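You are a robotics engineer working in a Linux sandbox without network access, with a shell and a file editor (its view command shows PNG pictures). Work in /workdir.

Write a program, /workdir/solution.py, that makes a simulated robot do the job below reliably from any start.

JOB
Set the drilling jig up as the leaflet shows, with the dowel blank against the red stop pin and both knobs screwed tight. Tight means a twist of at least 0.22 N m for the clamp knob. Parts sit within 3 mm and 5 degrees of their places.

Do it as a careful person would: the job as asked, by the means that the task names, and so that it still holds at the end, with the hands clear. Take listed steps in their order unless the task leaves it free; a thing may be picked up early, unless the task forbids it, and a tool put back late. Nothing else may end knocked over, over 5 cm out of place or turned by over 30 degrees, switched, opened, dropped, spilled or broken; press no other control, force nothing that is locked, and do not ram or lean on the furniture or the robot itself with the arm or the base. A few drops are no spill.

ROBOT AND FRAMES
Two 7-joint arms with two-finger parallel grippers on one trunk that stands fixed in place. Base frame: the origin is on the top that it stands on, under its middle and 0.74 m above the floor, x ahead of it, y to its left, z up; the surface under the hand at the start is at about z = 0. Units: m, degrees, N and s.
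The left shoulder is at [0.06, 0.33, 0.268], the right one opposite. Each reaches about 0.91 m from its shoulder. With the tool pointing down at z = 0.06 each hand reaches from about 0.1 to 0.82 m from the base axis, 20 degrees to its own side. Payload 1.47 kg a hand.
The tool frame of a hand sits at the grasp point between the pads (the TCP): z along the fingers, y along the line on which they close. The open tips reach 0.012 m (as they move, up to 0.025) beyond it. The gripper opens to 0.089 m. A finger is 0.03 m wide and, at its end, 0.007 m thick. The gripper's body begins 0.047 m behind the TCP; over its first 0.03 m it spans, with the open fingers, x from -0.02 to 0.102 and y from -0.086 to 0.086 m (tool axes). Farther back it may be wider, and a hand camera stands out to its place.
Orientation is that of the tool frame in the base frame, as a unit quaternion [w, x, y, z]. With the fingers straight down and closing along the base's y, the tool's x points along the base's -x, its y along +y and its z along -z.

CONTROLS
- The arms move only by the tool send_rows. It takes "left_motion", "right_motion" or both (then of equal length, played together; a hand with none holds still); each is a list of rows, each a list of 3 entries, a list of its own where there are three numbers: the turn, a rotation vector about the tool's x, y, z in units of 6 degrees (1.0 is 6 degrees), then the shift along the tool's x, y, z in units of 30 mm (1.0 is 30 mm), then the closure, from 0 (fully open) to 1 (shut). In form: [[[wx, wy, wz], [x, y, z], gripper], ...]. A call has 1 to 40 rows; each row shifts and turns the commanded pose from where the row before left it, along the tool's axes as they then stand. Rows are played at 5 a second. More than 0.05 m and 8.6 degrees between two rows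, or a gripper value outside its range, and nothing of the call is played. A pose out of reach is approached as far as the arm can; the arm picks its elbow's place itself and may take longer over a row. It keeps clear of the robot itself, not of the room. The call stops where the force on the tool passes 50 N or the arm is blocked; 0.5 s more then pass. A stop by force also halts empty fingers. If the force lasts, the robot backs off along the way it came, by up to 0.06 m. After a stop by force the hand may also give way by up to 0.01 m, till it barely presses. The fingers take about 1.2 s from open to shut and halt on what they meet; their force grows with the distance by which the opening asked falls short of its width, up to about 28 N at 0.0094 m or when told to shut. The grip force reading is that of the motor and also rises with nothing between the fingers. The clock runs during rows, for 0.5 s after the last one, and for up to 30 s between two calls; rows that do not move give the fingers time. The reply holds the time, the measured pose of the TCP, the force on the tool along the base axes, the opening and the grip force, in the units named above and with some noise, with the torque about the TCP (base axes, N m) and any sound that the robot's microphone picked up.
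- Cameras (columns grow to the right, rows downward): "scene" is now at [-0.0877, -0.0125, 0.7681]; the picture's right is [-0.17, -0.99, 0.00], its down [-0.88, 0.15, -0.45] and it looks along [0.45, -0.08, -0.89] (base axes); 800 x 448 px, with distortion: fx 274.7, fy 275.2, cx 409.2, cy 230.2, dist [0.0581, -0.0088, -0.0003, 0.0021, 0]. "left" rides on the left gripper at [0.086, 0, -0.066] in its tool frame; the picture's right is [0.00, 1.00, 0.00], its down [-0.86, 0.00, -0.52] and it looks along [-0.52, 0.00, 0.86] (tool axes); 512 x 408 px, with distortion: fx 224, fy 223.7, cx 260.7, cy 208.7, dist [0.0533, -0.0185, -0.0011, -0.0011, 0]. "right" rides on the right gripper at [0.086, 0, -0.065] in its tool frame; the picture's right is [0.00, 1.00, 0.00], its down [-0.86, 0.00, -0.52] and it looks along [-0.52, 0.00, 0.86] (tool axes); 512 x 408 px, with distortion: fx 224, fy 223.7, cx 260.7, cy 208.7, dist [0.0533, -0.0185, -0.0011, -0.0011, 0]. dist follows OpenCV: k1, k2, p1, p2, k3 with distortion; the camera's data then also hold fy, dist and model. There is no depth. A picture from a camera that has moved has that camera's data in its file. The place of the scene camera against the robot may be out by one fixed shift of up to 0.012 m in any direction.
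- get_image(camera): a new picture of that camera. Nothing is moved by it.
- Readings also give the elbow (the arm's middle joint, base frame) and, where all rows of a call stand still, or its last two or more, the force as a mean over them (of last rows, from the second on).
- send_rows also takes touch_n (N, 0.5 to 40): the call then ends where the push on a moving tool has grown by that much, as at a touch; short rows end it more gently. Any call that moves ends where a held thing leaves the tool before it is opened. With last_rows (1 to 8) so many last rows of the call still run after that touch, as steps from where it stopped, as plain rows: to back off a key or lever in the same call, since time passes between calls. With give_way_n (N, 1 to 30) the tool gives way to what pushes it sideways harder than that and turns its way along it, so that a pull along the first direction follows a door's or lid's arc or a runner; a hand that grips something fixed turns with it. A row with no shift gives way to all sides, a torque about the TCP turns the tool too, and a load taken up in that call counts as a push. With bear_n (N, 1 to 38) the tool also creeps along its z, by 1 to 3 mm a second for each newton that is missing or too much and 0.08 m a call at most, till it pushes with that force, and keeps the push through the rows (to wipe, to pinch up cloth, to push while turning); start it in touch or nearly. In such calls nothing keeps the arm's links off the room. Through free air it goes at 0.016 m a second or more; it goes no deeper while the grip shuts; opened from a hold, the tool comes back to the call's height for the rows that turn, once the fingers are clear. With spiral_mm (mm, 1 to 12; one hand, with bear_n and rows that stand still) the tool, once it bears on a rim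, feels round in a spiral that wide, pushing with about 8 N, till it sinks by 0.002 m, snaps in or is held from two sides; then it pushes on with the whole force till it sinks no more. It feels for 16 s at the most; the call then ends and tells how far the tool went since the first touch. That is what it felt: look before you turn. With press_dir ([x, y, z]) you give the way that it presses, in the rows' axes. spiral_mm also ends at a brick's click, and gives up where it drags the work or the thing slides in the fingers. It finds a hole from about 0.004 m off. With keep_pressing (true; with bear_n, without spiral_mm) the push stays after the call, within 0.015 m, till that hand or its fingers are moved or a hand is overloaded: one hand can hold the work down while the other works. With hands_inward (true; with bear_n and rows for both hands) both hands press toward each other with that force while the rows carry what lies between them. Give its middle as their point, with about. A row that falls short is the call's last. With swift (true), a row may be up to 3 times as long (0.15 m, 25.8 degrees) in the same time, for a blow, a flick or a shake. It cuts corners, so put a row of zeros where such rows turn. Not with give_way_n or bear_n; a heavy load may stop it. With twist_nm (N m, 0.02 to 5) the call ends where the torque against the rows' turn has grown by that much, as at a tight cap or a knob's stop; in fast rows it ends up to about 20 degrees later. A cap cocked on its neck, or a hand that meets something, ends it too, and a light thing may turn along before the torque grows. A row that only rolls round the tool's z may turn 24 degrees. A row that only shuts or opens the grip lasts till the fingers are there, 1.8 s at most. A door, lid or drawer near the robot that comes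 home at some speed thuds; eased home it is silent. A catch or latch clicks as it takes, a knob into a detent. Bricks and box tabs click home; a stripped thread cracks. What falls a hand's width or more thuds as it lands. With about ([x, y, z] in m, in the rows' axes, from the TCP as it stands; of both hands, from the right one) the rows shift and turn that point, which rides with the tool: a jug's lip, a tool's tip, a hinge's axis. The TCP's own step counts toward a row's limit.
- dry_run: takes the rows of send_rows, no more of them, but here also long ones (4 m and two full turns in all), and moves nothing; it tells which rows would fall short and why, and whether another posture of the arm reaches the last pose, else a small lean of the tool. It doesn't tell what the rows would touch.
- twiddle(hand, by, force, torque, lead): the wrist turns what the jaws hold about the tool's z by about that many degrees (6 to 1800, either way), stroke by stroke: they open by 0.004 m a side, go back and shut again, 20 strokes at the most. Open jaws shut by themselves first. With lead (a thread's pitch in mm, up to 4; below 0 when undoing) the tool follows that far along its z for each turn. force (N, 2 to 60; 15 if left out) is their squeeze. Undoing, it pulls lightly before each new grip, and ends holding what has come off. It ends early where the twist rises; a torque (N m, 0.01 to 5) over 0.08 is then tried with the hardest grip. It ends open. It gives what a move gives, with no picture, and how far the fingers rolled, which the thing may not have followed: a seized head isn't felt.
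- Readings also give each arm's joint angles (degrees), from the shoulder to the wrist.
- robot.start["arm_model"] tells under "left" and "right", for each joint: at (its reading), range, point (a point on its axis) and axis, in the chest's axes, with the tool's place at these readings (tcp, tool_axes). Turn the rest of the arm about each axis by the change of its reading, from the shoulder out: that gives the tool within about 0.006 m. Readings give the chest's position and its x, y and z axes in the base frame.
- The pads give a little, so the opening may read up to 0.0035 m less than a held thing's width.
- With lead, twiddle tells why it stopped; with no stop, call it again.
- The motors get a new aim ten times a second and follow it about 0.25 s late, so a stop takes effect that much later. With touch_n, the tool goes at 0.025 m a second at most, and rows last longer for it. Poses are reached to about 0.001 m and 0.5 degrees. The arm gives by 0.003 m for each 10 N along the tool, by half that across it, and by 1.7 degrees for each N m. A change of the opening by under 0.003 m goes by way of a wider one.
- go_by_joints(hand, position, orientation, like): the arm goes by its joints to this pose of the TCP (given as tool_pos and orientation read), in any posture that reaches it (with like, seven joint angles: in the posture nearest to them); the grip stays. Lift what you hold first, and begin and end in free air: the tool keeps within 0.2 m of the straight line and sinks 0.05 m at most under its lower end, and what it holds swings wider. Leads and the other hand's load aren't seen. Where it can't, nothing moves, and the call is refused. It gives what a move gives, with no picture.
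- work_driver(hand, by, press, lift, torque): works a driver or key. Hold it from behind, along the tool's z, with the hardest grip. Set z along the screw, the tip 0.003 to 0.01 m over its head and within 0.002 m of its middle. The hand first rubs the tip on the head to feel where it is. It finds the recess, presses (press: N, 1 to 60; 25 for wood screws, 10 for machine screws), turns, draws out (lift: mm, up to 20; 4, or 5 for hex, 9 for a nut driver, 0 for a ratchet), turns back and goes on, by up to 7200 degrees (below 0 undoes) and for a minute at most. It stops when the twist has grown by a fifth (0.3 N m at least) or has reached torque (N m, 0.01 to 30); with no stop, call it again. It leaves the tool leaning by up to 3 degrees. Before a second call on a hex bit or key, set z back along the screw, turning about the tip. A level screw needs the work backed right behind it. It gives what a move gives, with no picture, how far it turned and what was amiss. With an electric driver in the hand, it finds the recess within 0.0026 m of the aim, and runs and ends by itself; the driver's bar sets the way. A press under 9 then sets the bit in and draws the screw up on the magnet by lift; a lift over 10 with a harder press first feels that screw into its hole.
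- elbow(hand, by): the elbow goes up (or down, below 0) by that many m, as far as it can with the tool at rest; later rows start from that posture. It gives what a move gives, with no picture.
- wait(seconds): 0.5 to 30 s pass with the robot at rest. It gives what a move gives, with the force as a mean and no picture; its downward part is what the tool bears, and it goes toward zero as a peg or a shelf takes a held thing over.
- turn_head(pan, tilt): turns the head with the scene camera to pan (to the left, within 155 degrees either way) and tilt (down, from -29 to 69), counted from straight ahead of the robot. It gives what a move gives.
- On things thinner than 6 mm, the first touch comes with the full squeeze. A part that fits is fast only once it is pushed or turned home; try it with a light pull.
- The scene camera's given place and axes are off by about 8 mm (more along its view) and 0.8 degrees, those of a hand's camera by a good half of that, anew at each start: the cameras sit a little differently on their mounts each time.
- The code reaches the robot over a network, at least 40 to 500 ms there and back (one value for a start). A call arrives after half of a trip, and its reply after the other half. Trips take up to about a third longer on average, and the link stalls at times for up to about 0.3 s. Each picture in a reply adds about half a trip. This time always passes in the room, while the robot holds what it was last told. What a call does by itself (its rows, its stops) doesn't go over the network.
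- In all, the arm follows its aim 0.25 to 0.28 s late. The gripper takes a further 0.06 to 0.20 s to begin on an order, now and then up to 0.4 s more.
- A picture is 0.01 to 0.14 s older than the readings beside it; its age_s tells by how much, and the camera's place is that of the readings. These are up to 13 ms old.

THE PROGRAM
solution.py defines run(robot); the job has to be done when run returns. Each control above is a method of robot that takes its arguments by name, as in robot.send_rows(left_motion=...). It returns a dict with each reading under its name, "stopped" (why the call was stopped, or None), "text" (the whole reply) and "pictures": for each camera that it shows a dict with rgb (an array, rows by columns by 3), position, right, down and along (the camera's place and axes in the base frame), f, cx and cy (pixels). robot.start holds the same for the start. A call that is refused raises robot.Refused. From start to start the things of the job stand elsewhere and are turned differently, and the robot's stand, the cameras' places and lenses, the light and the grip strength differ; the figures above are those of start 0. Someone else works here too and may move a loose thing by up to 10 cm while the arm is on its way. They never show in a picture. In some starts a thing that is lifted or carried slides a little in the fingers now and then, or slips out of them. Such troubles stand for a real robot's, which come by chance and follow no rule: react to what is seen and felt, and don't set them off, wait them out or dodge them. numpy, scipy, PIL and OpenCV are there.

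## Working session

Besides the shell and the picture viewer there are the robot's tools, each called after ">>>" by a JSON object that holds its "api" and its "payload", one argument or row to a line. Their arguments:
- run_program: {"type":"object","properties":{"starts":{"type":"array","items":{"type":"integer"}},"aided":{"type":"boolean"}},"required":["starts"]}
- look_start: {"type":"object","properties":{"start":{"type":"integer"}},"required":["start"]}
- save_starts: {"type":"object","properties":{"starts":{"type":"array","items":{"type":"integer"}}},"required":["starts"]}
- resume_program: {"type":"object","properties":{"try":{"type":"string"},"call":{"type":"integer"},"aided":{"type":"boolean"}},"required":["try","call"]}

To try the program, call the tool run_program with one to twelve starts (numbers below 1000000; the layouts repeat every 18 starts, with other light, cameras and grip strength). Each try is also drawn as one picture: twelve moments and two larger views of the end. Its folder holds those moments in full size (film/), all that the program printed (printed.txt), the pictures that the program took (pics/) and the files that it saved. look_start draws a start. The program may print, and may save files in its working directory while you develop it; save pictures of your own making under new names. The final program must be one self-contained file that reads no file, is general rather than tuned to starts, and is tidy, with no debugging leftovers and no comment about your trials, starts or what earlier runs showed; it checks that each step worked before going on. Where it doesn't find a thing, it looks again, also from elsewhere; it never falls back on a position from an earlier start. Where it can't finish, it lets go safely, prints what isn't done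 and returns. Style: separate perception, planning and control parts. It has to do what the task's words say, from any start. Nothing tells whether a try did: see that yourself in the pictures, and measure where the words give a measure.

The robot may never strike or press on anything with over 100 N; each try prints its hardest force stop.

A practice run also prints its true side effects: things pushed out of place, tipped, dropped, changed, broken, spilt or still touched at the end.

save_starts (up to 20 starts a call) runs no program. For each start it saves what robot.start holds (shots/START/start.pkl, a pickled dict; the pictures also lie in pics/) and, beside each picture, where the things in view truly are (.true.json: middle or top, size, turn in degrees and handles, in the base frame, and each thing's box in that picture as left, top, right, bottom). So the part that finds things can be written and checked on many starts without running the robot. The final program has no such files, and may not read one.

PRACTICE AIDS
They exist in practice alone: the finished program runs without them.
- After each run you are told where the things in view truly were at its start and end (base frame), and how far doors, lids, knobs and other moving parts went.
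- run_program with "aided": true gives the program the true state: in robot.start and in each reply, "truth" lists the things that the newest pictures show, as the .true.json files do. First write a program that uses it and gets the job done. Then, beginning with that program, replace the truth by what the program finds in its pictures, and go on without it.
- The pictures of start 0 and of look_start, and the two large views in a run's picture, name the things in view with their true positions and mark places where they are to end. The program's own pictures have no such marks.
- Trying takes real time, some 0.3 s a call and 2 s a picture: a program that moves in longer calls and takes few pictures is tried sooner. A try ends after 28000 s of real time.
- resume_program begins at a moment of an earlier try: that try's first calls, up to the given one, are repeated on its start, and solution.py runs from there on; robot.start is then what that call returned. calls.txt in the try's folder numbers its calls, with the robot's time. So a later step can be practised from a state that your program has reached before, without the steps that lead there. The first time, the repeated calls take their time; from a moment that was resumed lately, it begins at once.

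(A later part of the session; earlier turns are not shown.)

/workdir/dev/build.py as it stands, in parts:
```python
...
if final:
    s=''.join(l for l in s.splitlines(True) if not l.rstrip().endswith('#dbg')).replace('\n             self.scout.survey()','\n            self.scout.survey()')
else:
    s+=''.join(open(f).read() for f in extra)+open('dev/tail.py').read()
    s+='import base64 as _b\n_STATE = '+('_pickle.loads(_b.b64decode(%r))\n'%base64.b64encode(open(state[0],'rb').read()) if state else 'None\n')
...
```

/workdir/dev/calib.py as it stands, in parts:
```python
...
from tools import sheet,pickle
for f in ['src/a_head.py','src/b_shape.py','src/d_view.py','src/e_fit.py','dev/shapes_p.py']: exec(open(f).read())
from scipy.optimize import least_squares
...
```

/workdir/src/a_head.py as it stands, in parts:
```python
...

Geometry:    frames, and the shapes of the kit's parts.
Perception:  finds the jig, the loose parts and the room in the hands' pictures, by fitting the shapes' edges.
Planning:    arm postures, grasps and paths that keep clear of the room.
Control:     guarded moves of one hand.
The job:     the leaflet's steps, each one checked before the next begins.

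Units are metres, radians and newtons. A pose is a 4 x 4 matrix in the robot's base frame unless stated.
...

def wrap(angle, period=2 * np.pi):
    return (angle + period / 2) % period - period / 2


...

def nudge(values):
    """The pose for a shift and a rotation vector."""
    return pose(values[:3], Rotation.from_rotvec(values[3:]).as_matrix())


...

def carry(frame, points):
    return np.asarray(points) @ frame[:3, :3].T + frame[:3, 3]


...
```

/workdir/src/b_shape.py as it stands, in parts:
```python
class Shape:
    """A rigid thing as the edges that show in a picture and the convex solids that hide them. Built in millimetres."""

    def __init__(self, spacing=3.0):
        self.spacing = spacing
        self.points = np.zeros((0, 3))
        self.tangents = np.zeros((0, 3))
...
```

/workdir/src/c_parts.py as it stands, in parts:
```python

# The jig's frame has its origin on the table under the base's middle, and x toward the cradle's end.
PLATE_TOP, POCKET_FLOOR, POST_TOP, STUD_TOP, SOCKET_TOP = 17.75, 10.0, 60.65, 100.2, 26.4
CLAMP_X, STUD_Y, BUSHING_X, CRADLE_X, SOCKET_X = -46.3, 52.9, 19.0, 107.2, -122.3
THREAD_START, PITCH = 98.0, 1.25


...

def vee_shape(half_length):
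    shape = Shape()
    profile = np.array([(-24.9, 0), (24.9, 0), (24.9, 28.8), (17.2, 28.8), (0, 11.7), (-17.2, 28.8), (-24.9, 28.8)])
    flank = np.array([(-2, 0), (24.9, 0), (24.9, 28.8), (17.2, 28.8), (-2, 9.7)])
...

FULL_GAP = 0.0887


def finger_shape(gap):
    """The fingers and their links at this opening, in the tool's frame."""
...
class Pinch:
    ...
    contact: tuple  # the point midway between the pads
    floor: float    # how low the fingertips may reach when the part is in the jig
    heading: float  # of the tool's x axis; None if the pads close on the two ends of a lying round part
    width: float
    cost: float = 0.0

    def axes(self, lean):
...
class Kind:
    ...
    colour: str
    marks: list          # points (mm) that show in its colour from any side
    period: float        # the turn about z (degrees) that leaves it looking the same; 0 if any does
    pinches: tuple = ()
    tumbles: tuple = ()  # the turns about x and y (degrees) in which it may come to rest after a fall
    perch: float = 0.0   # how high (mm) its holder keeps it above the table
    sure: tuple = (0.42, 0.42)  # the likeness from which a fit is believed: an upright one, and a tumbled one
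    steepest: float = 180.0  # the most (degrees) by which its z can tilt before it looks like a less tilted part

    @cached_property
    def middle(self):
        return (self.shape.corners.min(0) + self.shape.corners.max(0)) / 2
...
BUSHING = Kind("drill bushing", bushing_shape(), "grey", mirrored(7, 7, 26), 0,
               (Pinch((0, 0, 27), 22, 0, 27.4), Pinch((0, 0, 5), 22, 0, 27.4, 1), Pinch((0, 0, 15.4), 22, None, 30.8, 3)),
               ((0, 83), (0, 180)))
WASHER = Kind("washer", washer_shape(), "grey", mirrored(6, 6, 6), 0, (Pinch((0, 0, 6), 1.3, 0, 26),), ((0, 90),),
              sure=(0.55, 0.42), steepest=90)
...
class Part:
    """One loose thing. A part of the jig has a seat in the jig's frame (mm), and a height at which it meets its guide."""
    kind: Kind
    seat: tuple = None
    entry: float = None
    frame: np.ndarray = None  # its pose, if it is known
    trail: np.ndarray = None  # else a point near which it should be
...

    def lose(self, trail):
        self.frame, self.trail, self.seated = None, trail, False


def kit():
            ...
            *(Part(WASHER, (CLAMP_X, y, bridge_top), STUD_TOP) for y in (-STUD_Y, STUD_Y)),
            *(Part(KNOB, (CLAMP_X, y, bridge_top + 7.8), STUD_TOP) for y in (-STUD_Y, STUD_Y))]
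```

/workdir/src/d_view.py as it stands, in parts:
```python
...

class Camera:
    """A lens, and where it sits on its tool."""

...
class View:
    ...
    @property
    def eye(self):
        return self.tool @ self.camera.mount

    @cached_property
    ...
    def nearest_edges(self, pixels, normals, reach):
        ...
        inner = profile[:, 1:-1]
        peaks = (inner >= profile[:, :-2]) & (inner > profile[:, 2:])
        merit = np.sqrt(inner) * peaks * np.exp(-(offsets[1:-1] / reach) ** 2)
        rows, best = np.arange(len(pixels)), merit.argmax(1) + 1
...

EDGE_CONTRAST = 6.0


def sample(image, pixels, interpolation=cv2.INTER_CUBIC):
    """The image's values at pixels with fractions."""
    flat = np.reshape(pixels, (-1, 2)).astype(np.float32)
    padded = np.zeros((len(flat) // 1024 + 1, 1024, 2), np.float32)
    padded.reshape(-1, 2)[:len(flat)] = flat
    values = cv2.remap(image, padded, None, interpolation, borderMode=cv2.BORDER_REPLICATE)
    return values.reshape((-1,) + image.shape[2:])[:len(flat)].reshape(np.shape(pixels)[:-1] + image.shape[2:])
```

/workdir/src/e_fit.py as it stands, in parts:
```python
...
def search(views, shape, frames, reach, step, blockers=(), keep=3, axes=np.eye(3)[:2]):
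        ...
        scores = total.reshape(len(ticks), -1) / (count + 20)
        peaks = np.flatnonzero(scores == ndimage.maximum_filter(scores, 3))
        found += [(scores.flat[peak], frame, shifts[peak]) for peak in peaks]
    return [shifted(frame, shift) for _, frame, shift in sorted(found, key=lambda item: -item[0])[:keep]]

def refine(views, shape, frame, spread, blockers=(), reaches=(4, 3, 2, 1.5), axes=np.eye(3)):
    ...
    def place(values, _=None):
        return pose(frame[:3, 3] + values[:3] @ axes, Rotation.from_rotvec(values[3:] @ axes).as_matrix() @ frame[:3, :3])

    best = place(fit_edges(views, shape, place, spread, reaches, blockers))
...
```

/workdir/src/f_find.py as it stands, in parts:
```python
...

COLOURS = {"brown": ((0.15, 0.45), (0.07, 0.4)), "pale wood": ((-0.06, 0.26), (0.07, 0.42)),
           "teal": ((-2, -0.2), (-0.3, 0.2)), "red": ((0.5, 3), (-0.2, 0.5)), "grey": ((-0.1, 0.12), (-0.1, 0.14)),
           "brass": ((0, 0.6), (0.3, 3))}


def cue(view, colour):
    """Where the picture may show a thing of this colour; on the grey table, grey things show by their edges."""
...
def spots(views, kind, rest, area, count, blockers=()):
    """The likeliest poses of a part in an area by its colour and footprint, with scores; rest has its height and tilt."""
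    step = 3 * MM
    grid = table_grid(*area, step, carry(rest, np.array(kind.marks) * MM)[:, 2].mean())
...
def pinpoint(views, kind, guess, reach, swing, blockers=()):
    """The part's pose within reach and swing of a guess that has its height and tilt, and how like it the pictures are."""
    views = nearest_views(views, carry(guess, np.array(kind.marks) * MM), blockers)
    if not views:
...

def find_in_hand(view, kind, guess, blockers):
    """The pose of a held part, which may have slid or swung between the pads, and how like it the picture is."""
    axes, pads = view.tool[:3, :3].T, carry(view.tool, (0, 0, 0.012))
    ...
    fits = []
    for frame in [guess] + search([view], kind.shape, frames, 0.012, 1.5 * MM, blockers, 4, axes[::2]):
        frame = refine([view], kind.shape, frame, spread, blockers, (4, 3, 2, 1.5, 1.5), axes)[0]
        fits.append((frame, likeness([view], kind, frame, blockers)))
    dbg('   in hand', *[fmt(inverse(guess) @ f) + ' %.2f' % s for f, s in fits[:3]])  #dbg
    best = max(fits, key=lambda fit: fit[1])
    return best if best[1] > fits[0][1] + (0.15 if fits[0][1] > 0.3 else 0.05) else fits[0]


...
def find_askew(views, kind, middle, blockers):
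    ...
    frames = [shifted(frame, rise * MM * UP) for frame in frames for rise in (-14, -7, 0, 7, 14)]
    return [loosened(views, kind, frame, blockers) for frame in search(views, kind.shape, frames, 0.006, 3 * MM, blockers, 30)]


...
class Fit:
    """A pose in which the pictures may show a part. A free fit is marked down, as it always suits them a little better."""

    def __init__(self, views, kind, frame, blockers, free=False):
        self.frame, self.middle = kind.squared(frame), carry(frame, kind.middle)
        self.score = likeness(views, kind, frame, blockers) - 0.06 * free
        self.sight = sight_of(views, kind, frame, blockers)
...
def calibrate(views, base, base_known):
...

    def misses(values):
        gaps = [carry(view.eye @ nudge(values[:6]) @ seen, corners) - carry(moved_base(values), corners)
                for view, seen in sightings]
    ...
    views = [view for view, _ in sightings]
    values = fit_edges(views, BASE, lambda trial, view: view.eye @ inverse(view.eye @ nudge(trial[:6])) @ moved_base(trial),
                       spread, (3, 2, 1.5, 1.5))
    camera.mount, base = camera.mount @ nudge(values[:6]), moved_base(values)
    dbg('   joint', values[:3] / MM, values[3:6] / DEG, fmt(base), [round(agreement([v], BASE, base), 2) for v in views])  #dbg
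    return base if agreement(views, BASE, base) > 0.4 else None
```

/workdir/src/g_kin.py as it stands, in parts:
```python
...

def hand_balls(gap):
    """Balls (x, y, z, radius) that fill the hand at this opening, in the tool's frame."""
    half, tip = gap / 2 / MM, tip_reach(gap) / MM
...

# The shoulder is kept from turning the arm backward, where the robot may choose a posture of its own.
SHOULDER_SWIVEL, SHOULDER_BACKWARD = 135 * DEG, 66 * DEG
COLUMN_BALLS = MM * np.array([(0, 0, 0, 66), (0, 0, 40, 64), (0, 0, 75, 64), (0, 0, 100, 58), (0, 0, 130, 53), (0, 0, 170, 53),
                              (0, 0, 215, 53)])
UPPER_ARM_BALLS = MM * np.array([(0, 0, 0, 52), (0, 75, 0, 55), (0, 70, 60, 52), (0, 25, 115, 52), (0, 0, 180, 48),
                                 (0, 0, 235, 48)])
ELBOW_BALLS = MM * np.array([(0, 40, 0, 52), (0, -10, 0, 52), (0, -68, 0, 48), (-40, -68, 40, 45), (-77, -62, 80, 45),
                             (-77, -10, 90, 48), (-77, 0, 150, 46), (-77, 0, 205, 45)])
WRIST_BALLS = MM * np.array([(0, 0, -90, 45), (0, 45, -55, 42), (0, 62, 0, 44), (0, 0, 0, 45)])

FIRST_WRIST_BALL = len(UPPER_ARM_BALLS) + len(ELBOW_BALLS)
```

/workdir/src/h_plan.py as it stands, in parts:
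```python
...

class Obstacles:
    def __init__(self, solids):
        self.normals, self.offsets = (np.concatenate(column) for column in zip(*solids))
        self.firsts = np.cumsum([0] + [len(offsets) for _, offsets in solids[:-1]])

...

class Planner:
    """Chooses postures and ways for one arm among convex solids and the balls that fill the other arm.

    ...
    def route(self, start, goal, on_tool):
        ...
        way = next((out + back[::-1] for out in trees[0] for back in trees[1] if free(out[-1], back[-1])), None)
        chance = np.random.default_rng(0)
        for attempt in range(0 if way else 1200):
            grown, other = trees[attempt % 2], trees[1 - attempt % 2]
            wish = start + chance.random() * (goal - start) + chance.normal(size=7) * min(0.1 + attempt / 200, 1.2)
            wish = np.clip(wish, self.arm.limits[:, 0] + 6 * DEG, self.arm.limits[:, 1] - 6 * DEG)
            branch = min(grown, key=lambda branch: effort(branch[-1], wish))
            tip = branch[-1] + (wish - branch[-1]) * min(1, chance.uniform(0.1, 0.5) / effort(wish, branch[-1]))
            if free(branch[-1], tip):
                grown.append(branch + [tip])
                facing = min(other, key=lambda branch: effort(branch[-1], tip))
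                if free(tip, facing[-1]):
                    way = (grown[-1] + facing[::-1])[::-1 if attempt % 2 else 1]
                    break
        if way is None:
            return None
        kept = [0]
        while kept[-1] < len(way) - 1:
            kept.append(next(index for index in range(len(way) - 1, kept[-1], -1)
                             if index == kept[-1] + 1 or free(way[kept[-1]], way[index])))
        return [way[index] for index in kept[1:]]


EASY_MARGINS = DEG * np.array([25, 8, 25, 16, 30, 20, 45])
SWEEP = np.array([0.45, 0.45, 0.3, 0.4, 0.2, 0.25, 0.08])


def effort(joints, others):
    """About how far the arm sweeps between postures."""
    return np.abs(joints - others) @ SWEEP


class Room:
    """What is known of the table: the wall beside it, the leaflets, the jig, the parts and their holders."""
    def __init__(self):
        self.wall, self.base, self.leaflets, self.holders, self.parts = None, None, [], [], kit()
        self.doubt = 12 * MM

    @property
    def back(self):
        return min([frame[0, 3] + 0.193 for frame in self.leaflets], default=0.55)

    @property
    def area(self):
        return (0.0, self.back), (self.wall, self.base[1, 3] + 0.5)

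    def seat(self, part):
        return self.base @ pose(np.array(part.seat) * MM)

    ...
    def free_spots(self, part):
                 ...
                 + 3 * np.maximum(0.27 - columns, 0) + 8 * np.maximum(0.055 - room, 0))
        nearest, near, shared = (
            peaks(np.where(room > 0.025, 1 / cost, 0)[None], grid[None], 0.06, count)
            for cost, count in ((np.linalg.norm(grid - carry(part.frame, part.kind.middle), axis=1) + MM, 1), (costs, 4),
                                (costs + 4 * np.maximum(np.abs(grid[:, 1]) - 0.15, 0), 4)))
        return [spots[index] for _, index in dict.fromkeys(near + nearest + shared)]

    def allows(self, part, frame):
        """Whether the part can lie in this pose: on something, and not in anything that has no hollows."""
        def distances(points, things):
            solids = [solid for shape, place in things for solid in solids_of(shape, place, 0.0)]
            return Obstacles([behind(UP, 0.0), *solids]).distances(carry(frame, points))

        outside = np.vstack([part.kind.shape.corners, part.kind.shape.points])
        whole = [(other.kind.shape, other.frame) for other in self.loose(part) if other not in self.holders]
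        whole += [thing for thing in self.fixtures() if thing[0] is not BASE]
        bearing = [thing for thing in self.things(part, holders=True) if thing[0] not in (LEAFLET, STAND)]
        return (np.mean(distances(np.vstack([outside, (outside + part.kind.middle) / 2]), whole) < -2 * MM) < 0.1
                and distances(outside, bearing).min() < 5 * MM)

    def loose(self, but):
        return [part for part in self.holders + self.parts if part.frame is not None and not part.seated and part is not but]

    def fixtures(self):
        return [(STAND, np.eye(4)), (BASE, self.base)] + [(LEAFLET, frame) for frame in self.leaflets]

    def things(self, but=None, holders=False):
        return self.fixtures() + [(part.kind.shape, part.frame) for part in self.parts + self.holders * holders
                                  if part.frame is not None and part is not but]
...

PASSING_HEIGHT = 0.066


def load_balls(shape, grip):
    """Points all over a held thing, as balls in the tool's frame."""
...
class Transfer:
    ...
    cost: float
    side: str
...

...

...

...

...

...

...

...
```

```bash
cd /workdir && cat > tmp/e1.py <<'E'
import sys;sys.path.insert(0,'dev')
from sub import sub
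sub('src/a_head.py',
('''def nudge(values):
    """The pose for a shift and a rotation vector."""
    return pose(values[:3], Rotation.from_rotvec(values[3:]).as_matrix())
''','''def nudge(values):
    """The pose for a shift and a rotation vector."""
    return pose(values[:3], Rotation.from_rotvec(values[3:]).as_matrix())
'''),
('''def wrap(angle, period=2 * np.pi):
    return (angle + period / 2) % period - period / 2
''','''def wrap(angle):
    return (angle + np.pi) % (2 * np.pi) - np.pi
'''),
('''def carry(frame, points):
''','''def carry(frame, points):
    """Takes points from a frame's own coordinates to those in which the frame is given."""
'''),
('''Geometry:    frames, and the shapes of the kit's parts.
Perception:  finds the jig, the loose parts and the room in the hands' pictures, by fitting the shapes' edges.
Planning:    arm postures, grasps and paths that keep clear of the room.
Control:     guarded moves of one hand.
The job:     the leaflet's steps, each one checked before the next begins.
''','''Geometry:    frames, and the shapes of the kit's parts.
Perception:  finds the jig, the loose parts and the room in the pictures, by fitting the shapes' edges to them.
Planning:    arm postures, grasps and paths that keep clear of the room.
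Control:     guarded moves of the hands.
The job:     the leaflet's steps, each one checked before the next begins.
'''))
sub('src/b_shape.py',
('''    """A rigid thing as the edges that show in a picture and the convex solids that hide them. Built in millimetres."""
''','''    """A rigid thing as the edges that show in a picture and the convex solids that hide them.

    It is built in millimetres, with edge points a spacing apart, and keeps them in metres.
    """
'''))
sub('src/c_parts.py',
('''# The jig's frame has its origin on the table under the base's middle, and x toward the cradle's end.
PLATE_TOP, POCKET_FLOOR, POST_TOP, STUD_TOP, SOCKET_TOP = 17.75, 10.0, 60.65, 100.2, 26.4
CLAMP_X, STUD_Y, BUSHING_X, CRADLE_X, SOCKET_X = -46.3, 52.9, 19.0, 107.2, -122.3
THREAD_START, PITCH = 98.0, 1.25
''','''# The kit's measures (mm). The jig's frame has its origin on the table under the base's middle, and x toward the cradle.
PLATE_TOP, POCKET_FLOOR, POST_TOP, STUD_TOP, SOCKET_TOP = 17.75, 10.0, 60.65, 100.2, 26.4
CLAMP_X, STUD_Y, BUSHING_X, CRADLE_X, SOCKET_X = -46.3, 52.9, 19.0, 107.2, -122.3
THREAD_START, PITCH = 98.0, 1.25

FULL_GAP = 0.0887  # the gripper's widest opening (m)
'''),
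('''FULL_GAP = 0.0887


def finger_shape''','''def finger_shape'''),
('''def vee_shape(half_length):
''','''def vee_shape(half_length):
    """A block with a V groove along x."""
'''),
('''    floor: float    # how low the fingertips may reach when the part is in the jig
    heading: float  # of the tool's x axis; None if the pads close on the two ends of a lying round part
    width: float
    cost: float = 0.0
''','''    floor: float    # how low the fingertips may reach when the part is in the jig
    heading: float  # of the tool's x axis; None if the pads close on the two ends of a lying round part
    width: float    # of the part between the pads
    cost: float = 0.0
'''),
('''    marks: list          # points (mm) that show in its colour from any side
    period: float        # the turn about z (degrees) that leaves it looking the same; 0 if any does
    pinches: tuple = ()
    tumbles: tuple = ()  # the turns about x and y (degrees) in which it may come to rest after a fall
    perch: float = 0.0   # how high (mm) its holder keeps it above the table
    sure: tuple = (0.42, 0.42)  # the likeness from which a fit is believed: an upright one, and a tumbled one
    steepest: float = 180.0  # the most (degrees) by which its z can tilt before it looks like a less tilted part
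''','''    marks: list                 # points (mm) that show in its colour from any side
    period: float               # the turn about z (degrees) that leaves it looking the same; 0 if any does
    pinches: tuple = ()         # the ways to hold it
    tumbles: tuple = ()         # the turns about x and y (degrees) in which it may come to rest after a fall
    perch: float = 0.0          # how high (mm) its holder keeps it above the table
    sure: tuple = (0.42, 0.42)  # the likeness from which a fit is believed: an upright one, and a tumbled one
    steepest: float = 180.0     # the most (degrees) by which its z can tilt before it looks like a less tilted part
'''),
('''               (Pinch((0, 0, 27), 22, 0, 27.4), Pinch((0, 0, 5), 22, 0, 27.4, 1), Pinch((0, 0, 15.4), 22, None, 30.8, 3)),
               ((0, 83), (0, 180)))
''','''               (Pinch((0, 0, 27), 22, 0, 27.4), Pinch((0, 0, 5), 22, 0, 27.4, 1),
                Pinch((0, 0, 15.4), 22, None, 30.8, 3)), ((0, 83), (0, 180)))
'''),
('''    """One loose thing. A part of the jig has a seat in the jig's frame (mm), and a height at which it meets its guide."""
    kind: Kind
    seat: tuple = None
    entry: float = None
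''','''    """One loose thing: a part of the jig, or a holder in which one is kept."""
    kind: Kind
    seat: tuple = None        # where it belongs, in the jig's frame (mm)
    entry: float = None       # the height (mm) at which it meets what guides it there
'''),
('''    def lose(self, trail):
''','''    def lose(self, trail):
        """Forgets the part's pose, but for a point near which to look for it."""
'''),
('''            *(Part(KNOB, (CLAMP_X, y, bridge_top + 7.8), STUD_TOP) for y in (-STUD_Y, STUD_Y))]
''','''            *(Part(KNOB, (CLAMP_X, y, bridge_top + 7.8), STUD_TOP) for y in (-STUD_Y, STUD_Y))]

'''))
sub('src/d_view.py',
('''class Camera:
''','''EDGE_CONTRAST = 6.0  # the change of colour per pixel at which an edge counts half

# The ranges of redness and of yellowness of each colour.
COLOURS = {"brown": ((0.15, 0.45), (0.07, 0.4)), "pale wood": ((-0.06, 0.26), (0.07, 0.42)),
           "teal": ((-2, -0.2), (-0.3, 0.2)), "red": ((0.5, 3), (-0.2, 0.5)), "grey": ((-0.1, 0.12), (-0.1, 0.14)),
           "brass": ((0, 0.6), (0.3, 3))}


def sample(image, pixels, interpolation=cv2.INTER_CUBIC):
    """The image's values at pixels with fractions."""
    flat = np.reshape(pixels, (-1, 2)).astype(np.float32)
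    padded = np.zeros((len(flat) // 1024 + 1, 1024, 2), np.float32)
    padded.reshape(-1, 2)[:len(flat)] = flat
    values = cv2.remap(image, padded, None, interpolation, borderMode=cv2.BORDER_REPLICATE)
    return values.reshape((-1,) + image.shape[2:])[:len(flat)].reshape(np.shape(pixels)[:-1] + image.shape[2:])


class Camera:
'''),
('''

EDGE_CONTRAST = 6.0


def sample(image, pixels, interpolation=cv2.INTER_CUBIC):
    """The image's values at pixels with fractions."""
    flat = np.reshape(pixels, (-1, 2)).astype(np.float32)
    padded = np.zeros((len(flat) // 1024 + 1, 1024, 2), np.float32)
    padded.reshape(-1, 2)[:len(flat)] = flat
    values = cv2.remap(image, padded, None, interpolation, borderMode=cv2.BORDER_REPLICATE)
    return values.reshape((-1,) + image.shape[2:])[:len(flat)].reshape(np.shape(pixels)[:-1] + image.shape[2:])
''',''),
('''    def eye(self):
''','''    def eye(self):
        """The camera's pose."""
'''))
sub('src/e_fit.py',
('''        return pose(frame[:3, 3] + values[:3] @ axes, Rotation.from_rotvec(values[3:] @ axes).as_matrix() @ frame[:3, :3])
''','''        turn = Rotation.from_rotvec(values[3:] @ axes).as_matrix()
        return pose(frame[:3, 3] + values[:3] @ axes, turn @ frame[:3, :3])
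'''),
('''        peaks = np.flatnonzero(scores == ndimage.maximum_filter(scores, 3))
        found += [(scores.flat[peak], frame, shifts[peak]) for peak in peaks]
''','''        tops = np.flatnonzero(scores == ndimage.maximum_filter(scores, 3))
        found += [(scores.flat[top], frame, shifts[top]) for top in tops]
'''))
sub('src/d_view.py',
('''        peaks = (inner >= profile[:, :-2]) & (inner > profile[:, 2:])
        merit = np.sqrt(inner) * peaks *''','''        crests = (inner >= profile[:, :-2]) & (inner > profile[:, 2:])
        merit = np.sqrt(inner) * crests *'''))
sub('src/f_find.py',
('''COLOURS = {"brown": ((0.15, 0.45), (0.07, 0.4)), "pale wood": ((-0.06, 0.26), (0.07, 0.42)),
           "teal": ((-2, -0.2), (-0.3, 0.2)), "red": ((0.5, 3), (-0.2, 0.5)), "grey": ((-0.1, 0.12), (-0.1, 0.14)),
           "brass": ((0, 0.6), (0.3, 3))}


''',''),
('''    """The likeliest poses of a part in an area by its colour and footprint, with scores; rest has its height and tilt."""
''','''    """The likeliest poses of a part in an area by its colour and footprint, with their scores.

    rest is a pose with the height and tilt in which the part is sought.
    """
'''),
('''    """The part's pose within reach and swing of a guess that has its height and tilt, and how like it the pictures are."""
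''','''    """The part's pose within reach and swing of a guess that has its height and tilt, and its likeness there."""
'''),
('''    return [loosened(views, kind, frame, blockers) for frame in search(views, kind.shape, frames, 0.006, 3 * MM, blockers, 30)]
''','''    frames = search(views, kind.shape, frames, 0.006, 3 * MM, blockers, 30)
    return [loosened(views, kind, frame, blockers) for frame in frames]
'''),
('''    """A pose in which the pictures may show a part. A free fit is marked down, as it always suits them a little better."""
''','''    """A pose in which the pictures may show a part.

    A free fit, in which the part may also rise and tilt, is marked down, as it always suits them a little better.
    """
'''),
('''    def misses(values):
        gaps = [carry(view.eye''','''    def as_seen(values, view):
        return view.eye @ inverse(view.eye @ nudge(values[:6])) @ moved_base(values)

    def misses(values):
        gaps = [carry(view.eye'''),
('''    values = fit_edges(views, BASE, lambda trial, view: view.eye @ inverse(view.eye @ nudge(trial[:6])) @ moved_base(trial),
                       spread, (3, 2, 1.5, 1.5))
''','''    values = fit_edges(views, BASE, as_seen, spread, (3, 2, 1.5, 1.5))
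'''),
('''    return base if agreement(views, BASE, base) > 0.4 else None
''','''    return base if agreement(views, BASE, base) > 0.4 else None

'''))
sub('src/g_kin.py',
('''def hand_balls(gap):
''','''# The shoulder is kept from turning the arm backward, where the robot may choose a posture of its own.
SHOULDER_SWIVEL, SHOULDER_BACKWARD = 135 * DEG, 66 * DEG
# How far each joint likes to stay from its ends, and about how far (m) it sweeps the arm for each radian.
EASY_MARGINS = DEG * np.array([25, 8, 25, 16, 30, 20, 45])
SWEEP = np.array([0.45, 0.45, 0.3, 0.4, 0.2, 0.25, 0.08])

# Balls (x, y, z, radius) that fill the arm's links, each in its own frame.
COLUMN_BALLS = MM * np.array([(0, 0, 0, 66), (0, 0, 40, 64), (0, 0, 75, 64), (0, 0, 100, 58), (0, 0, 130, 53),
                              (0, 0, 170, 53), (0, 0, 215, 53)])
UPPER_ARM_BALLS = MM * np.array([(0, 0, 0, 52), (0, 75, 0, 55), (0, 70, 60, 52), (0, 25, 115, 52), (0, 0, 180, 48),
                                 (0, 0, 235, 48)])
ELBOW_BALLS = MM * np.array([(0, 40, 0, 52), (0, -10, 0, 52), (0, -68, 0, 48), (-40, -68, 40, 45), (-77, -62, 80, 45),
                             (-77, -10, 90, 48), (-77, 0, 150, 46), (-77, 0, 205, 45)])
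WRIST_BALLS = MM * np.array([(0, 0, -90, 45), (0, 45, -55, 42), (0, 62, 0, 44), (0, 0, 0, 45)])
FIRST_WRIST_BALL = len(UPPER_ARM_BALLS) + len(ELBOW_BALLS)

PASSING_HEIGHT = 0.066  # above which the hand keeps on its way across the table
MOST_SLANT = 63 * DEG   # of the tool from the vertical
EASY = 7.0              # the cost below which a transfer is taken without looking for a better one
# The tool's leans on a part (degrees), by the sum of its stages where it is taken and where it is laid down.
LEANS = [(0, 15, 30, 45, 58), (45, 30, 58), (90, 75, 105, 60, 120, 45, 135), (135, 150, 122), (180, 165, 150, 135)]


def hand_balls(gap):
'''),
('''

# The shoulder is kept from turning the arm backward, where the robot may choose a posture of its own.
SHOULDER_SWIVEL, SHOULDER_BACKWARD = 135 * DEG, 66 * DEG
COLUMN_BALLS = MM * np.array([(0, 0, 0, 66), (0, 0, 40, 64), (0, 0, 75, 64), (0, 0, 100, 58), (0, 0, 130, 53), (0, 0, 170, 53),
                              (0, 0, 215, 53)])
UPPER_ARM_BALLS = MM * np.array([(0, 0, 0, 52), (0, 75, 0, 55), (0, 70, 60, 52), (0, 25, 115, 52), (0, 0, 180, 48),
                                 (0, 0, 235, 48)])
ELBOW_BALLS = MM * np.array([(0, 40, 0, 52), (0, -10, 0, 52), (0, -68, 0, 48), (-40, -68, 40, 45), (-77, -62, 80, 45),
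                             (-77, -10, 90, 48), (-77, 0, 150, 46), (-77, 0, 205, 45)])
WRIST_BALLS = MM * np.array([(0, 0, -90, 45), (0, 45, -55, 42), (0, 62, 0, 44), (0, 0, 0, 45)])

FIRST_WRIST_BALL = len(UPPER_ARM_BALLS) + len(ELBOW_BALLS)
''','''

def effort(joints, others):
    """About how far the arm sweeps between postures."""
    return np.abs(joints - others) @ SWEEP
'''),
('''    """Balls (x, y, z, radius) that fill the hand at this opening, in the tool's frame."""''','''    """The balls that fill the hand at this opening, in the tool's frame."""'''))
sub('src/h_plan.py',
('''EASY_MARGINS = DEG * np.array([25, 8, 25, 16, 30, 20, 45])
SWEEP = np.array([0.45, 0.45, 0.3, 0.4, 0.2, 0.25, 0.08])


def effort(joints, others):
    """About how far the arm sweeps between postures."""
    return np.abs(joints - others) @ SWEEP


''',''),
('''PASSING_HEIGHT = 0.066


''',''),
('''

EASY, MOST_SLANT = 7.0, 63 * DEG
# The tool's leans on a part (degrees), by the sum of its stages where it is taken and where it is laid down.
LEANS = [(0, 15, 30, 45, 58), (45, 30, 58), (90, 75, 105, 60, 120, 45, 135), (135, 150, 122), (180, 165, 150, 135)]
''',''),
('''class Obstacles:
''','''class Obstacles:
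    """A set of convex solids."""

'''),
('''        chance = np.random.default_rng(0)
        for attempt in range(0 if way else 1200):
            grown, other = trees[attempt % 2], trees[1 - attempt % 2]
            wish = start + chance.random() * (goal - start) + chance.normal(size=7) * min(0.1 + attempt / 200, 1.2)
            wish = np.clip(wish, self.arm.limits[:, 0] + 6 * DEG, self.arm.limits[:, 1] - 6 * DEG)
            branch = min(grown, key=lambda branch: effort(branch[-1], wish))
            tip = branch[-1] + (wish - branch[-1]) * min(1, chance.uniform(0.1, 0.5) / effort(wish, branch[-1]))
            if free(branch[-1], tip):
                grown.append(branch + [tip])
                facing = min(other, key=lambda branch: effort(branch[-1], tip))
                if free(tip, facing[-1]):
                    way = (grown[-1] + facing[::-1])[::-1 if attempt % 2 else 1]
                    break
        if way is None:
            return None
        kept = [0]
        while kept[-1] < len(way) - 1:
            kept.append(next(index for index in range(len(way) - 1, kept[-1], -1)
                             if index == kept[-1] + 1 or free(way[kept[-1]], way[index])))
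        return [way[index] for index in kept[1:]]
''','''        way = way or self.explore(trees, free)
        if way is None:
            return None
        kept = [0]
        while kept[-1] < len(way) - 1:
            kept.append(next(index for index in range(len(way) - 1, kept[-1], -1)
                             if index == kept[-1] + 1 or free(way[kept[-1]], way[index])))
        return [way[index] for index in kept[1:]]

    def explore(self, trees, free):
        """Grows two trees of free ways at random until they meet, and gives the way from root to root, or None."""
        start, goal = (tree[0][0] for tree in trees)
        chance = np.random.default_rng(0)
        for attempt in range(1200):
            grown, other = trees[attempt % 2], trees[1 - attempt % 2]
            wish = start + chance.random() * (goal - start) + chance.normal(size=7) * min(0.1 + attempt / 200, 1.2)
            wish = np.clip(wish, self.arm.limits[:, 0] + 6 * DEG, self.arm.limits[:, 1] - 6 * DEG)
            branch = min(grown, key=lambda way: effort(way[-1], wish))
            tip = branch[-1] + (wish - branch[-1]) * min(1, chance.uniform(0.1, 0.5) / effort(wish, branch[-1]))
            if free(branch[-1], tip):
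                grown.append(branch + [tip])
                facing = min(other, key=lambda way: effort(way[-1], tip))
                if free(tip, facing[-1]):
                    return (grown[-1] + facing[::-1])[::-1 if attempt % 2 else 1]
        return None
'''),
('''        self.wall, self.base, self.leaflets, self.holders, self.parts = None, None, [], [], kit()
        self.doubt = 12 * MM

    @property
    def back(self):
        return min([frame[0, 3] + 0.193 for frame in self.leaflets], default=0.55)

    @property
    def area(self):
''','''        self.wall, self.base, self.leaflets, self.holders, self.parts = None, None, [], [], kit()
        self.doubt = 12 * MM  # by how much the wall and the leaflets may be nearer than they seem

    @property
    def back(self):
        """The x of the wall behind the leaflets; while none has been seen, the arms keep near the jig."""
        return min([frame[0, 3] + 0.193 for frame in self.leaflets], default=self.base[0, 3] + 0.2)

    @property
    def area(self):
        """The ranges of x and y in which the parts are sought."""
'''),
('''        nearest, near, shared = (
            peaks(np.where(room > 0.025, 1 / cost, 0)[None], grid[None], 0.06, count)
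            for cost, count in ((np.linalg.norm(grid - carry(part.frame, part.kind.middle), axis=1) + MM, 1), (costs, 4),
                                (costs + 4 * np.maximum(np.abs(grid[:, 1]) - 0.15, 0), 4)))
        return [spots[index] for _, index in dict.fromkeys(near + nearest + shared)]
''','''
        def cheapest(cost, count):
            return peaks(np.where(room > 0.025, 1 / cost, 0)[None], grid[None], 0.06, count)

        nearest = cheapest(np.linalg.norm(grid - carry(part.frame, part.kind.middle), axis=1) + MM, 1)
        shared = cheapest(costs + 4 * np.maximum(np.abs(grid[:, 1]) - 0.15, 0), 4)
        return [spots[index] for _, index in dict.fromkeys(cheapest(costs, 4) + nearest + shared)]
'''),
('''    def allows(self, part, frame):
        """Whether the part can lie in this pose: on something, and not in anything that has no hollows."""
        def distances(points, things):
            solids = [solid for shape, place in things for solid in solids_of(shape, place, 0.0)]
            return Obstacles([behind(UP, 0.0), *solids]).distances(carry(frame, points))

        outside = np.vstack([part.kind.shape.corners, part.kind.shape.points])
        whole = [(other.kind.shape, other.frame) for other in self.loose(part) if other not in self.holders]
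        whole += [thing for thing in self.fixtures() if thing[0] is not BASE]
        bearing = [thing for thing in self.things(part, holders=True) if thing[0] not in (LEAFLET, STAND)]
        return (np.mean(distances(np.vstack([outside, (outside + part.kind.middle) / 2]), whole) < -2 * MM) < 0.1
                and distances(outside, bearing).min() < 5 * MM)

    def loose(self, but):
        return [part for part in self.holders + self.parts if part.frame is not None and not part.seated and part is not but]

    def fixtures(self):
        return [(STAND, np.eye(4)), (BASE, self.base)] + [(LEAFLET, frame) for frame in self.leaflets]

    def things(self, but=None, holders=False):
''','''    def is_vacant(self, part, frame):
        """Whether the part in this pose would keep out of all that has no hollows."""
        whole = [(other.kind.shape, other.frame) for other in self.loose(part) if other not in self.holders]
        whole += [thing for thing in self.fixtures() if thing[0] is not BASE]
        outside = part.kind.shape.outside
        points = carry(frame, np.vstack([outside, (outside + part.kind.middle) / 2]))
        return np.mean(on_table(whole).distances(points) < -2 * MM) < 0.1

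    def allows(self, part, frame):
        """Whether the part can lie in this pose: in a vacant place, and on something."""
        bearing = on_table(thing for thing in self.things(part, holders=True) if thing[0] not in (LEAFLET, STAND))
        return self.is_vacant(part, frame) and bearing.distances(carry(frame, part.kind.shape.outside)).min() < 5 * MM

    def loose(self, but):
        """The other parts and the holders that are known to lie on the table."""
        return [part for part in self.holders + self.parts
                if part.frame is not None and not part.seated and part is not but]

    def fixtures(self):
        return [(STAND, np.eye(4)), (BASE, self.base)] + [(LEAFLET, frame) for frame in self.leaflets]

    def things(self, but=None, holders=False):
        """The shapes and poses of the fixtures and of the parts whose place is known."""
'''),
('''class Planner:
''','''def on_table(things):
    """The table with these things on it, each given as a shape and a pose."""
    return Obstacles([behind(UP, 0.0)] + [solid for shape, frame in things for solid in solids_of(shape, frame, 0.0)])


class Planner:
'''),
('''                    self.stances[key] = self.planners[side].stance([backed_off(tool, rise), tool], hand_balls(opening), near)
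''','''                    tools = [backed_off(tool, rise), tool]
                    self.stances[key] = self.planners[side].stance(tools, hand_balls(opening), near)
'''),
('''    side: str
    width: float
    grip: np.ndarray
    start: Stand
    goal: Stand
    to_seat: bool
''','''    side: str         # of the hand
    width: float      # of the part between the pads
    grip: np.ndarray  # the part's pose in the tool's frame
    start: Stand
    goal: Stand
    to_seat: bool     # else the goal is a spot on the table
'''),
('''    A thorough one tries many more holds, and lets the robot's parts come closer to each other.
''','''    balked has the hands and tool poses that came to nothing before, which it shuns.
    A thorough one tries many more holds, and lets the robot's parts come closer to each other.
'''),
('''    def seats(self):
''','''    def seats(self):
        """The like poses in which the part can be seated."""
'''),
('''    def tolerable(stage):
''','''    def tolerable(stage):
        """The cost above which a way round by another spot is looked for."""
'''))
sub('src/b_shape.py',
('''    @cached_property
    def usual_count(self):''','''    @property
    def outside(self):
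        return np.vstack([self.corners, self.points])

    @cached_property
    def usual_count(self):'''))
sub('src/i_hand.py',
('''class Trouble(Exception):
''','''LONGEST_LEG = DEG * np.array([45, 35, 45, 35, 60, 50, 200])  # by how much each joint may turn in one move


class Trouble(Exception):
'''),
('''

LONGEST_LEG = DEG * np.array([45, 35, 45, 35, 60, 50, 200])
''',''))
sub('src/j_crew.py',
('''        passing, working = (np.vstack([hand.arm.balls(joints, hand.balls()) for joints in some]) for some in (way, postures))
''','''        passing = np.vstack([hand.arm.balls(joints, hand.balls()) for joints in way])
        working = np.vstack([hand.arm.balls(joints, hand.balls()) for joints in postures])
'''),
('''    def release(self, hand):
''','''    def release(self, hand):
        """Lets go of the held part, whose place then counts as unknown until it has been seen or set."""
'''))
sub('src/k_job.py',
('''                   (0, 0, 0.17, -20), (0, 0, 0.17, -110)]}
''','''                   (0, 0, 0.17, -20), (0, 0, 0.17, -110)]}

# Twists (N m): the one at which a knob has met its washer, and those tried next, all well over the 0.22 asked for.
SNUG, TIGHT = 0.12, (0.4, 0.36, 0.32, 0.3)
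'''),
('''# Twists (N m): the one at which a knob has met its washer, and those tried next, all well over the 0.22 asked for.
SNUG, TIGHT = 0.12, (0.4, 0.36, 0.32, 0.3)


class Job:''','''class Job:'''),
('''    def tour(self, hand, rise=0.0):
''','''    def tour(self, hand, rise=0.0):
        """Pictures of the jig and of the hand's side of the table."""
'''),
('''        raise Trouble("the jig is nowhere to be seen")''','''        raise Defeat("the jig is nowhere to be seen")'''),
('''    def survey(self):
        crew, room = self.crew, self.room
        self.glance()
''','''    def survey(self):
        """Finds the jig, the room and the parts exactly."""
        crew, room = self.crew, self.room
'''),
('''            frames = [frame for frame, score in found if score > kind.bar(frame)]
            for part, frame in zip([part for part in room.parts if part.kind is kind], frames):
                part.frame = frame
                self.note_holder(part, views)
''','''            frames = (frame for frame, score in found if score > kind.bar(frame))
            for part in room.parts_of(kind):
                part.frame = next((frame for frame in frames if room.is_vacant(part, frame)), None)
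                if part.frame is not None:
                    self.note_holder(part, views)
'''),
('''                fits += [Fit(views, kind, frame, blockers) for frame, score in find_parts(views, kind, rest, where, blockers)
                         if score > 0.3 and room.allows(part, frame)]
''','''                fits += [Fit(views, kind, frame, blockers)
                         for frame, score in find_parts(views, kind, rest, where, blockers)
                         if score > 0.3 and room.allows(part, frame)]
'''),
('''            points = [(pose(fit.middle), fit.evidence) for fit in self.plain_fits(part, views, room.area)]
            points = distinct(points, 0.1)[:3] + [(pose(lead), -1) for lead in leads(views, kind, room.area, room.things(part))[:3]]
            if any(self.examine(part, point[:3, 3], 0.08) for point, _ in distinct(points, 0.07)):
''','''            fitting = [(pose(fit.middle), fit.evidence) for fit in self.plain_fits(part, views, room.area)]
            hinted = [(pose(lead), -1) for lead in leads(views, kind, room.area, room.things(part))]
            places = distinct(distinct(fitting, 0.1)[:3] + hinted[:3], 0.07)
            if any(self.examine(part, place[:3, 3], 0.08) for place, _ in places):
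'''),
('''    def approach(self):
''','''    def approach(self):
        """Brings the open hand above the part."""
'''),
('''    def pick(self):
''','''    def pick(self):
        """Sees from close by that the part is still there, grips it and lifts it."""
'''),
('''    def lay_against_pin(self, seat):
''','''    def lay_against_pin(self, seat):
        """Lays the dowel in its vees a little short of the pin and slides it home; tells whether it got there."""
'''),
('''        self.balked = []     # the hands''','''        self.dowel, = self.room.parts_of(DOWEL)
        self.balked = []     # the hands'''),
('''    @property
    def dowel(self):
        return next(part for part in self.room.parts if part.kind is DOWEL)

''',''),
('''    def tighten(self, part):
        self.mind_dowel()
''','''    def tighten(self, part):
        """Screws a knob tight, and sees that it has come down on its washer."""
        self.mind_dowel()
'''),
('''        if not (self.scout.sits(part, views, seat) or self.scout.sits(part, self.scout.around(seat[:3, 3], (-50, 50)), seat)):
''','''        if not (scout.sits(part, views, seat) or scout.sits(part, scout.around(seat[:3, 3], (-50, 50)), seat)):
'''),
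('''        views, seat = Fitter(self.crew, part, transfer).tighten(), self.room.seat(part)
''','''        views = Fitter(self.crew, part, transfer).tighten()
        scout, seat = self.scout, self.room.seat(part)
'''),
('''    def run(self):
        try:
            if not restore(self):  #dbg
             self.scout.survey()
            for part in self.room.parts:
                self.persist(lambda: self.advance(part), lambda: part.seated, 18)
                self.persist(lambda: self.tighten(part), lambda: part.done, 3)
                self.balked.clear()
        except (Trouble, Defeat) as reason:
            print(f"Giving up: {reason}.")
        self.crew.park()
''','''    def assemble(self):
        """Finds everything, and then seats the parts in the leaflet's order."""
        if not restore(self):  #dbg
         self.scout.glance()
        self.persist(self.scout.survey, lambda: self.room.loose(None), 3)
        for part in self.room.parts:
            self.persist(lambda: self.advance(part), lambda: part.seated, 18)
            self.persist(lambda: self.tighten(part), lambda: part.done, 3)
            self.balked.clear()

    def run(self):
        """Does the job; whatever stops it, the hands let go and withdraw, and what is left to do is told."""
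        try:
            self.assemble()
        except Exception as reason:
            dbg(__import__('traceback').format_exc())  #dbg
            print(f"Giving up: {reason}.")
        self.crew.park()
'''))
sub('src/h_plan.py',
('''    def seat(self, part):
''','''    def parts_of(self, kind):
        return [part for part in self.parts if part.kind is kind]

    def seat(self, part):
'''))
sub('dev/build.py',("""'\\n             self.scout.survey()','\\n            self.scout.survey()'""","""'\\n         self.scout.glance()','\\n        self.scout.glance()'"""))
E
python3 tmp/e1.py && python3 dev/build.py final && grep -nE '^.{121,}$' solution.py; grep -n "wrap(" src/*.py
```

```text
2373 lines; longest 120
src/a_head.py:31:def wrap(angle):
src/g_kin.py:106:        q7 = wrap(np.arctan2(across[0], across[1]) + np.arange(0, 2 * np.pi, step))
```

```bash
cd /workdir && cat > dev/lint.py <<'E'
import ast,re,sys,builtins,collections
s=open('solution.py').read();T=ast.parse(s);L=s.split('\n')
names=collections.Counter()
for n in ast.walk(T):
    if isinstance(n,ast.Name) and isinstance(n.ctx,ast.Load): names[n.id]+=1
    if isinstance(n,ast.Attribute) and isinstance(n.ctx,ast.Load): names[n.attr]+=1
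for n in ast.walk(T):
    if isinstance(n,(ast.FunctionDef,ast.ClassDef)) and not names[n.name] and not n.name.startswith('__'): print('unused def',n.name,n.lineno)
    if isinstance(n,(ast.Import,ast.ImportFrom)):
        for a in n.names:
            if not names[a.asname or a.name]: print('unused import',a.name)
    if isinstance(n,ast.Attribute) and isinstance(n.ctx,ast.Store) and not names[n.attr]: print('unused attr',n.attr,n.lineno)
    if isinstance(n,ast.FunctionDef):
        loads={m.id for m in ast.walk(n) if isinstance(m,ast.Name) and isinstance(m.ctx,ast.Load)}
        for m in ast.walk(n):
            if isinstance(m,ast.Name) and isinstance(m.ctx,ast.Store) and m.id not in loads and m.id!='_': print('unused local',n.name,m.id,m.lineno)
        for a in n.args.args:
            if a.arg not in loads and a.arg not in('self','_'): print('unused arg',n.name,a.arg)
top=set()
for n in T.body:
    if isinstance(n,ast.Assign):
        for m in ast.walk(n):
            if isinstance(m,ast.Name) and isinstance(m.ctx,ast.Store):
                top.add(m.id)
                if not names[m.id]: print('unused const',m.id)
stores={m.id for m in ast.walk(T) if isinstance(m,ast.Name) and isinstance(m.ctx,ast.Store)}|{a.arg for m in ast.walk(T) if isinstance(m,ast.arguments) for a in m.args+([m.kwarg] if m.kwarg else [])}|{m.name for m in ast.walk(T) if isinstance(m,(ast.FunctionDef,ast.ClassDef,ast.ExceptHandler))}|{a.asname or a.name for m in ast.walk(T) if isinstance(m,(ast.Import,ast.ImportFrom)) for a in m.names}
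for m in ast.walk(T):
    if isinstance(m,ast.Name) and m.id not in stores and not hasattr(builtins,m.id): print('undefined',m.id,m.lineno)
for i,n in enumerate(T.body):
    if isinstance(n,(ast.FunctionDef,ast.ClassDef)):
        k=min([n.lineno]+[d.lineno for d in n.decorator_list])-2;b=0
        while L[k]=='': b+=1;k-=1
        if b!=2 and not L[k].startswith('# ==='): print('blank before',n.name,b)
        k=n.end_lineno;b=0
        while k<len(L)-1 and L[k]=='': b+=1;k+=1
        if b!=2 and k<len(L)-1: print('blank after',n.name,b)
for i,l in enumerate(L,1):
    if l!=l.rstrip(): print('trailing',i)
    if len(l)>120: print('long',i)
    if re.search(r'\b(dbg|fmt|checkpoint|restore|truth|pickle|open\()',l): print('leftover',i,l)
if '\n\n\n\n' in s: print('3 blanks')
print('lint done', repr(s[-40:]))
E
python3 dev/lint.py; cp solution.py tmp/final_1.py
(nohup python3 dev/replay.py tmp/final_1.py runs/021_start414 runs/021_start418 runs/021_start419 runs/021_start420 runs/021_start421 > tmp/rp1.txt 2>&1 &) ; (nohup python3 dev/replay.py tmp/final_1.py runs/021_start422 runs/021_start424 runs/021_start426 runs/021_start427 runs/021_start428 > tmp/rp2.txt 2>&1 &); sleep 2
```

```text
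unused local check_grip score 2144
blank after Shape 3
blank after View 3
blank before fit_edges 3
3 blanks
lint done '\n\n\ndef run(robot):\n    Job(robot).run()\n'
```

```bash
cd /workdir && cat > tmp/e2.py <<'E'
import sys;sys.path.insert(0,'dev')
from sub import sub
sub('src/f_find.py',
('''    """The pose of a held part, which may have slid or swung between the pads, and how like it the picture is."""''','''    """The pose of a held part, which may have slid or swung between the pads since it was as guessed."""'''),
('''    best = max(fits, key=lambda fit: fit[1])
    return best if best[1] > fits[0][1] + (0.15 if fits[0][1] > 0.3 else 0.05) else fits[0]
''','''    (unmoved, score), (best, best_score) = fits[0], max(fits, key=lambda fit: fit[1])
    return best if best_score > score + (0.15 if score > 0.3 else 0.05) else unmoved
'''))
sub('src/k_job.py',
('''        frame, score = find_in_hand(view, self.kind, view.tool @ hand.grip, ())
        hand.grip = inverse(view.tool) @ frame
''','''        hand.grip = inverse(view.tool) @ find_in_hand(view, self.kind, view.tool @ hand.grip)
'''))
sub('src/f_find.py',
('def find_in_hand(view, kind, guess, blockers):','def find_in_hand(view, kind, guess):'),
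('''search([view], kind.shape, frames, 0.012, 1.5 * MM, blockers, 4, axes[::2]):
        frame = refine([view], kind.shape, frame, spread, blockers, (4, 3, 2, 1.5, 1.5), axes)[0]
        fits.append((frame, likeness([view], kind, frame, blockers)))''','''search([view], kind.shape, frames, 0.012, 1.5 * MM, keep=4, axes=axes[::2]):
        frame = refine([view], kind.shape, frame, spread, reaches=(4, 3, 2, 1.5, 1.5), axes=axes)[0]
        fits.append((frame, likeness([view], kind, frame)))'''))
for f in ('b_shape','d_view'):
    s=open(f'src/{f}.py').read();open(f'src/{f}.py','w').write(s.rstrip('\n')+'\n')
E
python3 tmp/e2.py; python3 dev/build.py final; python3 dev/lint.py; grep -n -B3 -A3 -P '^$' solution.py | grep -c xx; tail -c 120 src/b_shape.py | cat -A | tail -4; head -c 100 src/c_parts.py | cat -A | head -5; ls runs/021_start414 | tr '\n' ' '; grep -E "^==" runs/021_start414/log.txt | tr '\n' ';'
```

```text
2370 lines; longest 120
lint done '\n\n\ndef run(robot):\n    Job(robot).run()\n'
0
        hidden |= np.where(closing < 0, share, 0).max(1) < np.where(closing > 0, share, 1).min(1)$
        return hidden$
$
$
# The kit's measures (mm). The jig's frame has its origin on the table under the base's middle, ancalls.pkl calls.txt film film.png log.txt pics printed.txt solution.py state_120.pkl state_141.pkl state_160.pkl state_180.pkl state_205.pkl state_230.pkl state_254.pkl state_282.pkl state_368.pkl state_393.pkl state_55.pkl state_75.pkl state_95.pkl == 55 backer;== 75 tail cradle;== 95 stop pin;== 120 dowel blank;== 141 guide bridge;== 160 drill bushing;== 180 drill bushing;== 205 washer;== 230 washer;== 254 clamp knob;== 282 clamp knob;== 368 clamp knob;== 393 clamp knob;
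```

```bash
cd /workdir && cat > tmp/retest.py <<'E'

# ---- development only: pull the dowel off the pin, finish, then measure the knobs ----
def run(robot):
    global restore
    job = Job(robot)
    restore(job); restore = lambda job: True
    t = job.plan(job.dowel, Mover.pushing)
    f = Fitter(job.crew, job.dowel, t); h = f.hand
    f.approach(); f.reach_down(t.start.frame @ inverse(t.grip)); h.shut_on(t.width)
    h.glide(shifted(h.aim, 0.007 * job.room.base[:3, 0])); h.open_to(t.width + 0.008); job.crew.withdraw(h)
    job.jolted = True
    dbg('XX dowel pulled')
    job.run()
    for part in job.room.parts_of(KNOB):
        t = job.plan(part, Mover.turning)
        f = Fitter(job.crew, part, t); h = f.hand
        tool = t.start.frame @ inverse(t.grip)
        f.approach(); f.reach_down(tool); h.shut_on(t.width); h.rest(4)
        t0 = h.tool
        for i in range(16):
            h.screw(t.start.frame[:3, 3], 1 * DEG, 1 * DEG); h.rest(3)
            m = h.reading('ft_torque')[2]
            print('knob %+.0f: tool turned %.1f deg, twist %.2f' % (part.seat[1], separation(t0, h.tool)[1] / DEG, m))
            if m > 0.5: break
        h.open_to(t.width + 0.009); job.crew.withdraw(h)
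    job.crew.park()
E
python3 dev/build.py tmp/retest.py runs/021_start414/state_254.pkl; sed -n 250,258p runs/021_start414/calls.txt | cut -c1-120; cat tmp/rp1.txt tmp/rp2.txt
```

```text
2496 lines; longest 11613
250 548.6 s send_rows
251 549.9 s send_rows
252 550.2 s get_image
253 552.9 s send_rows
254 553.2 s get_image
255 556.9 s go_by_joints
256 559.1 s go_by_joints
257 560.3 s send_rows
258 561.8 s send_rows
```

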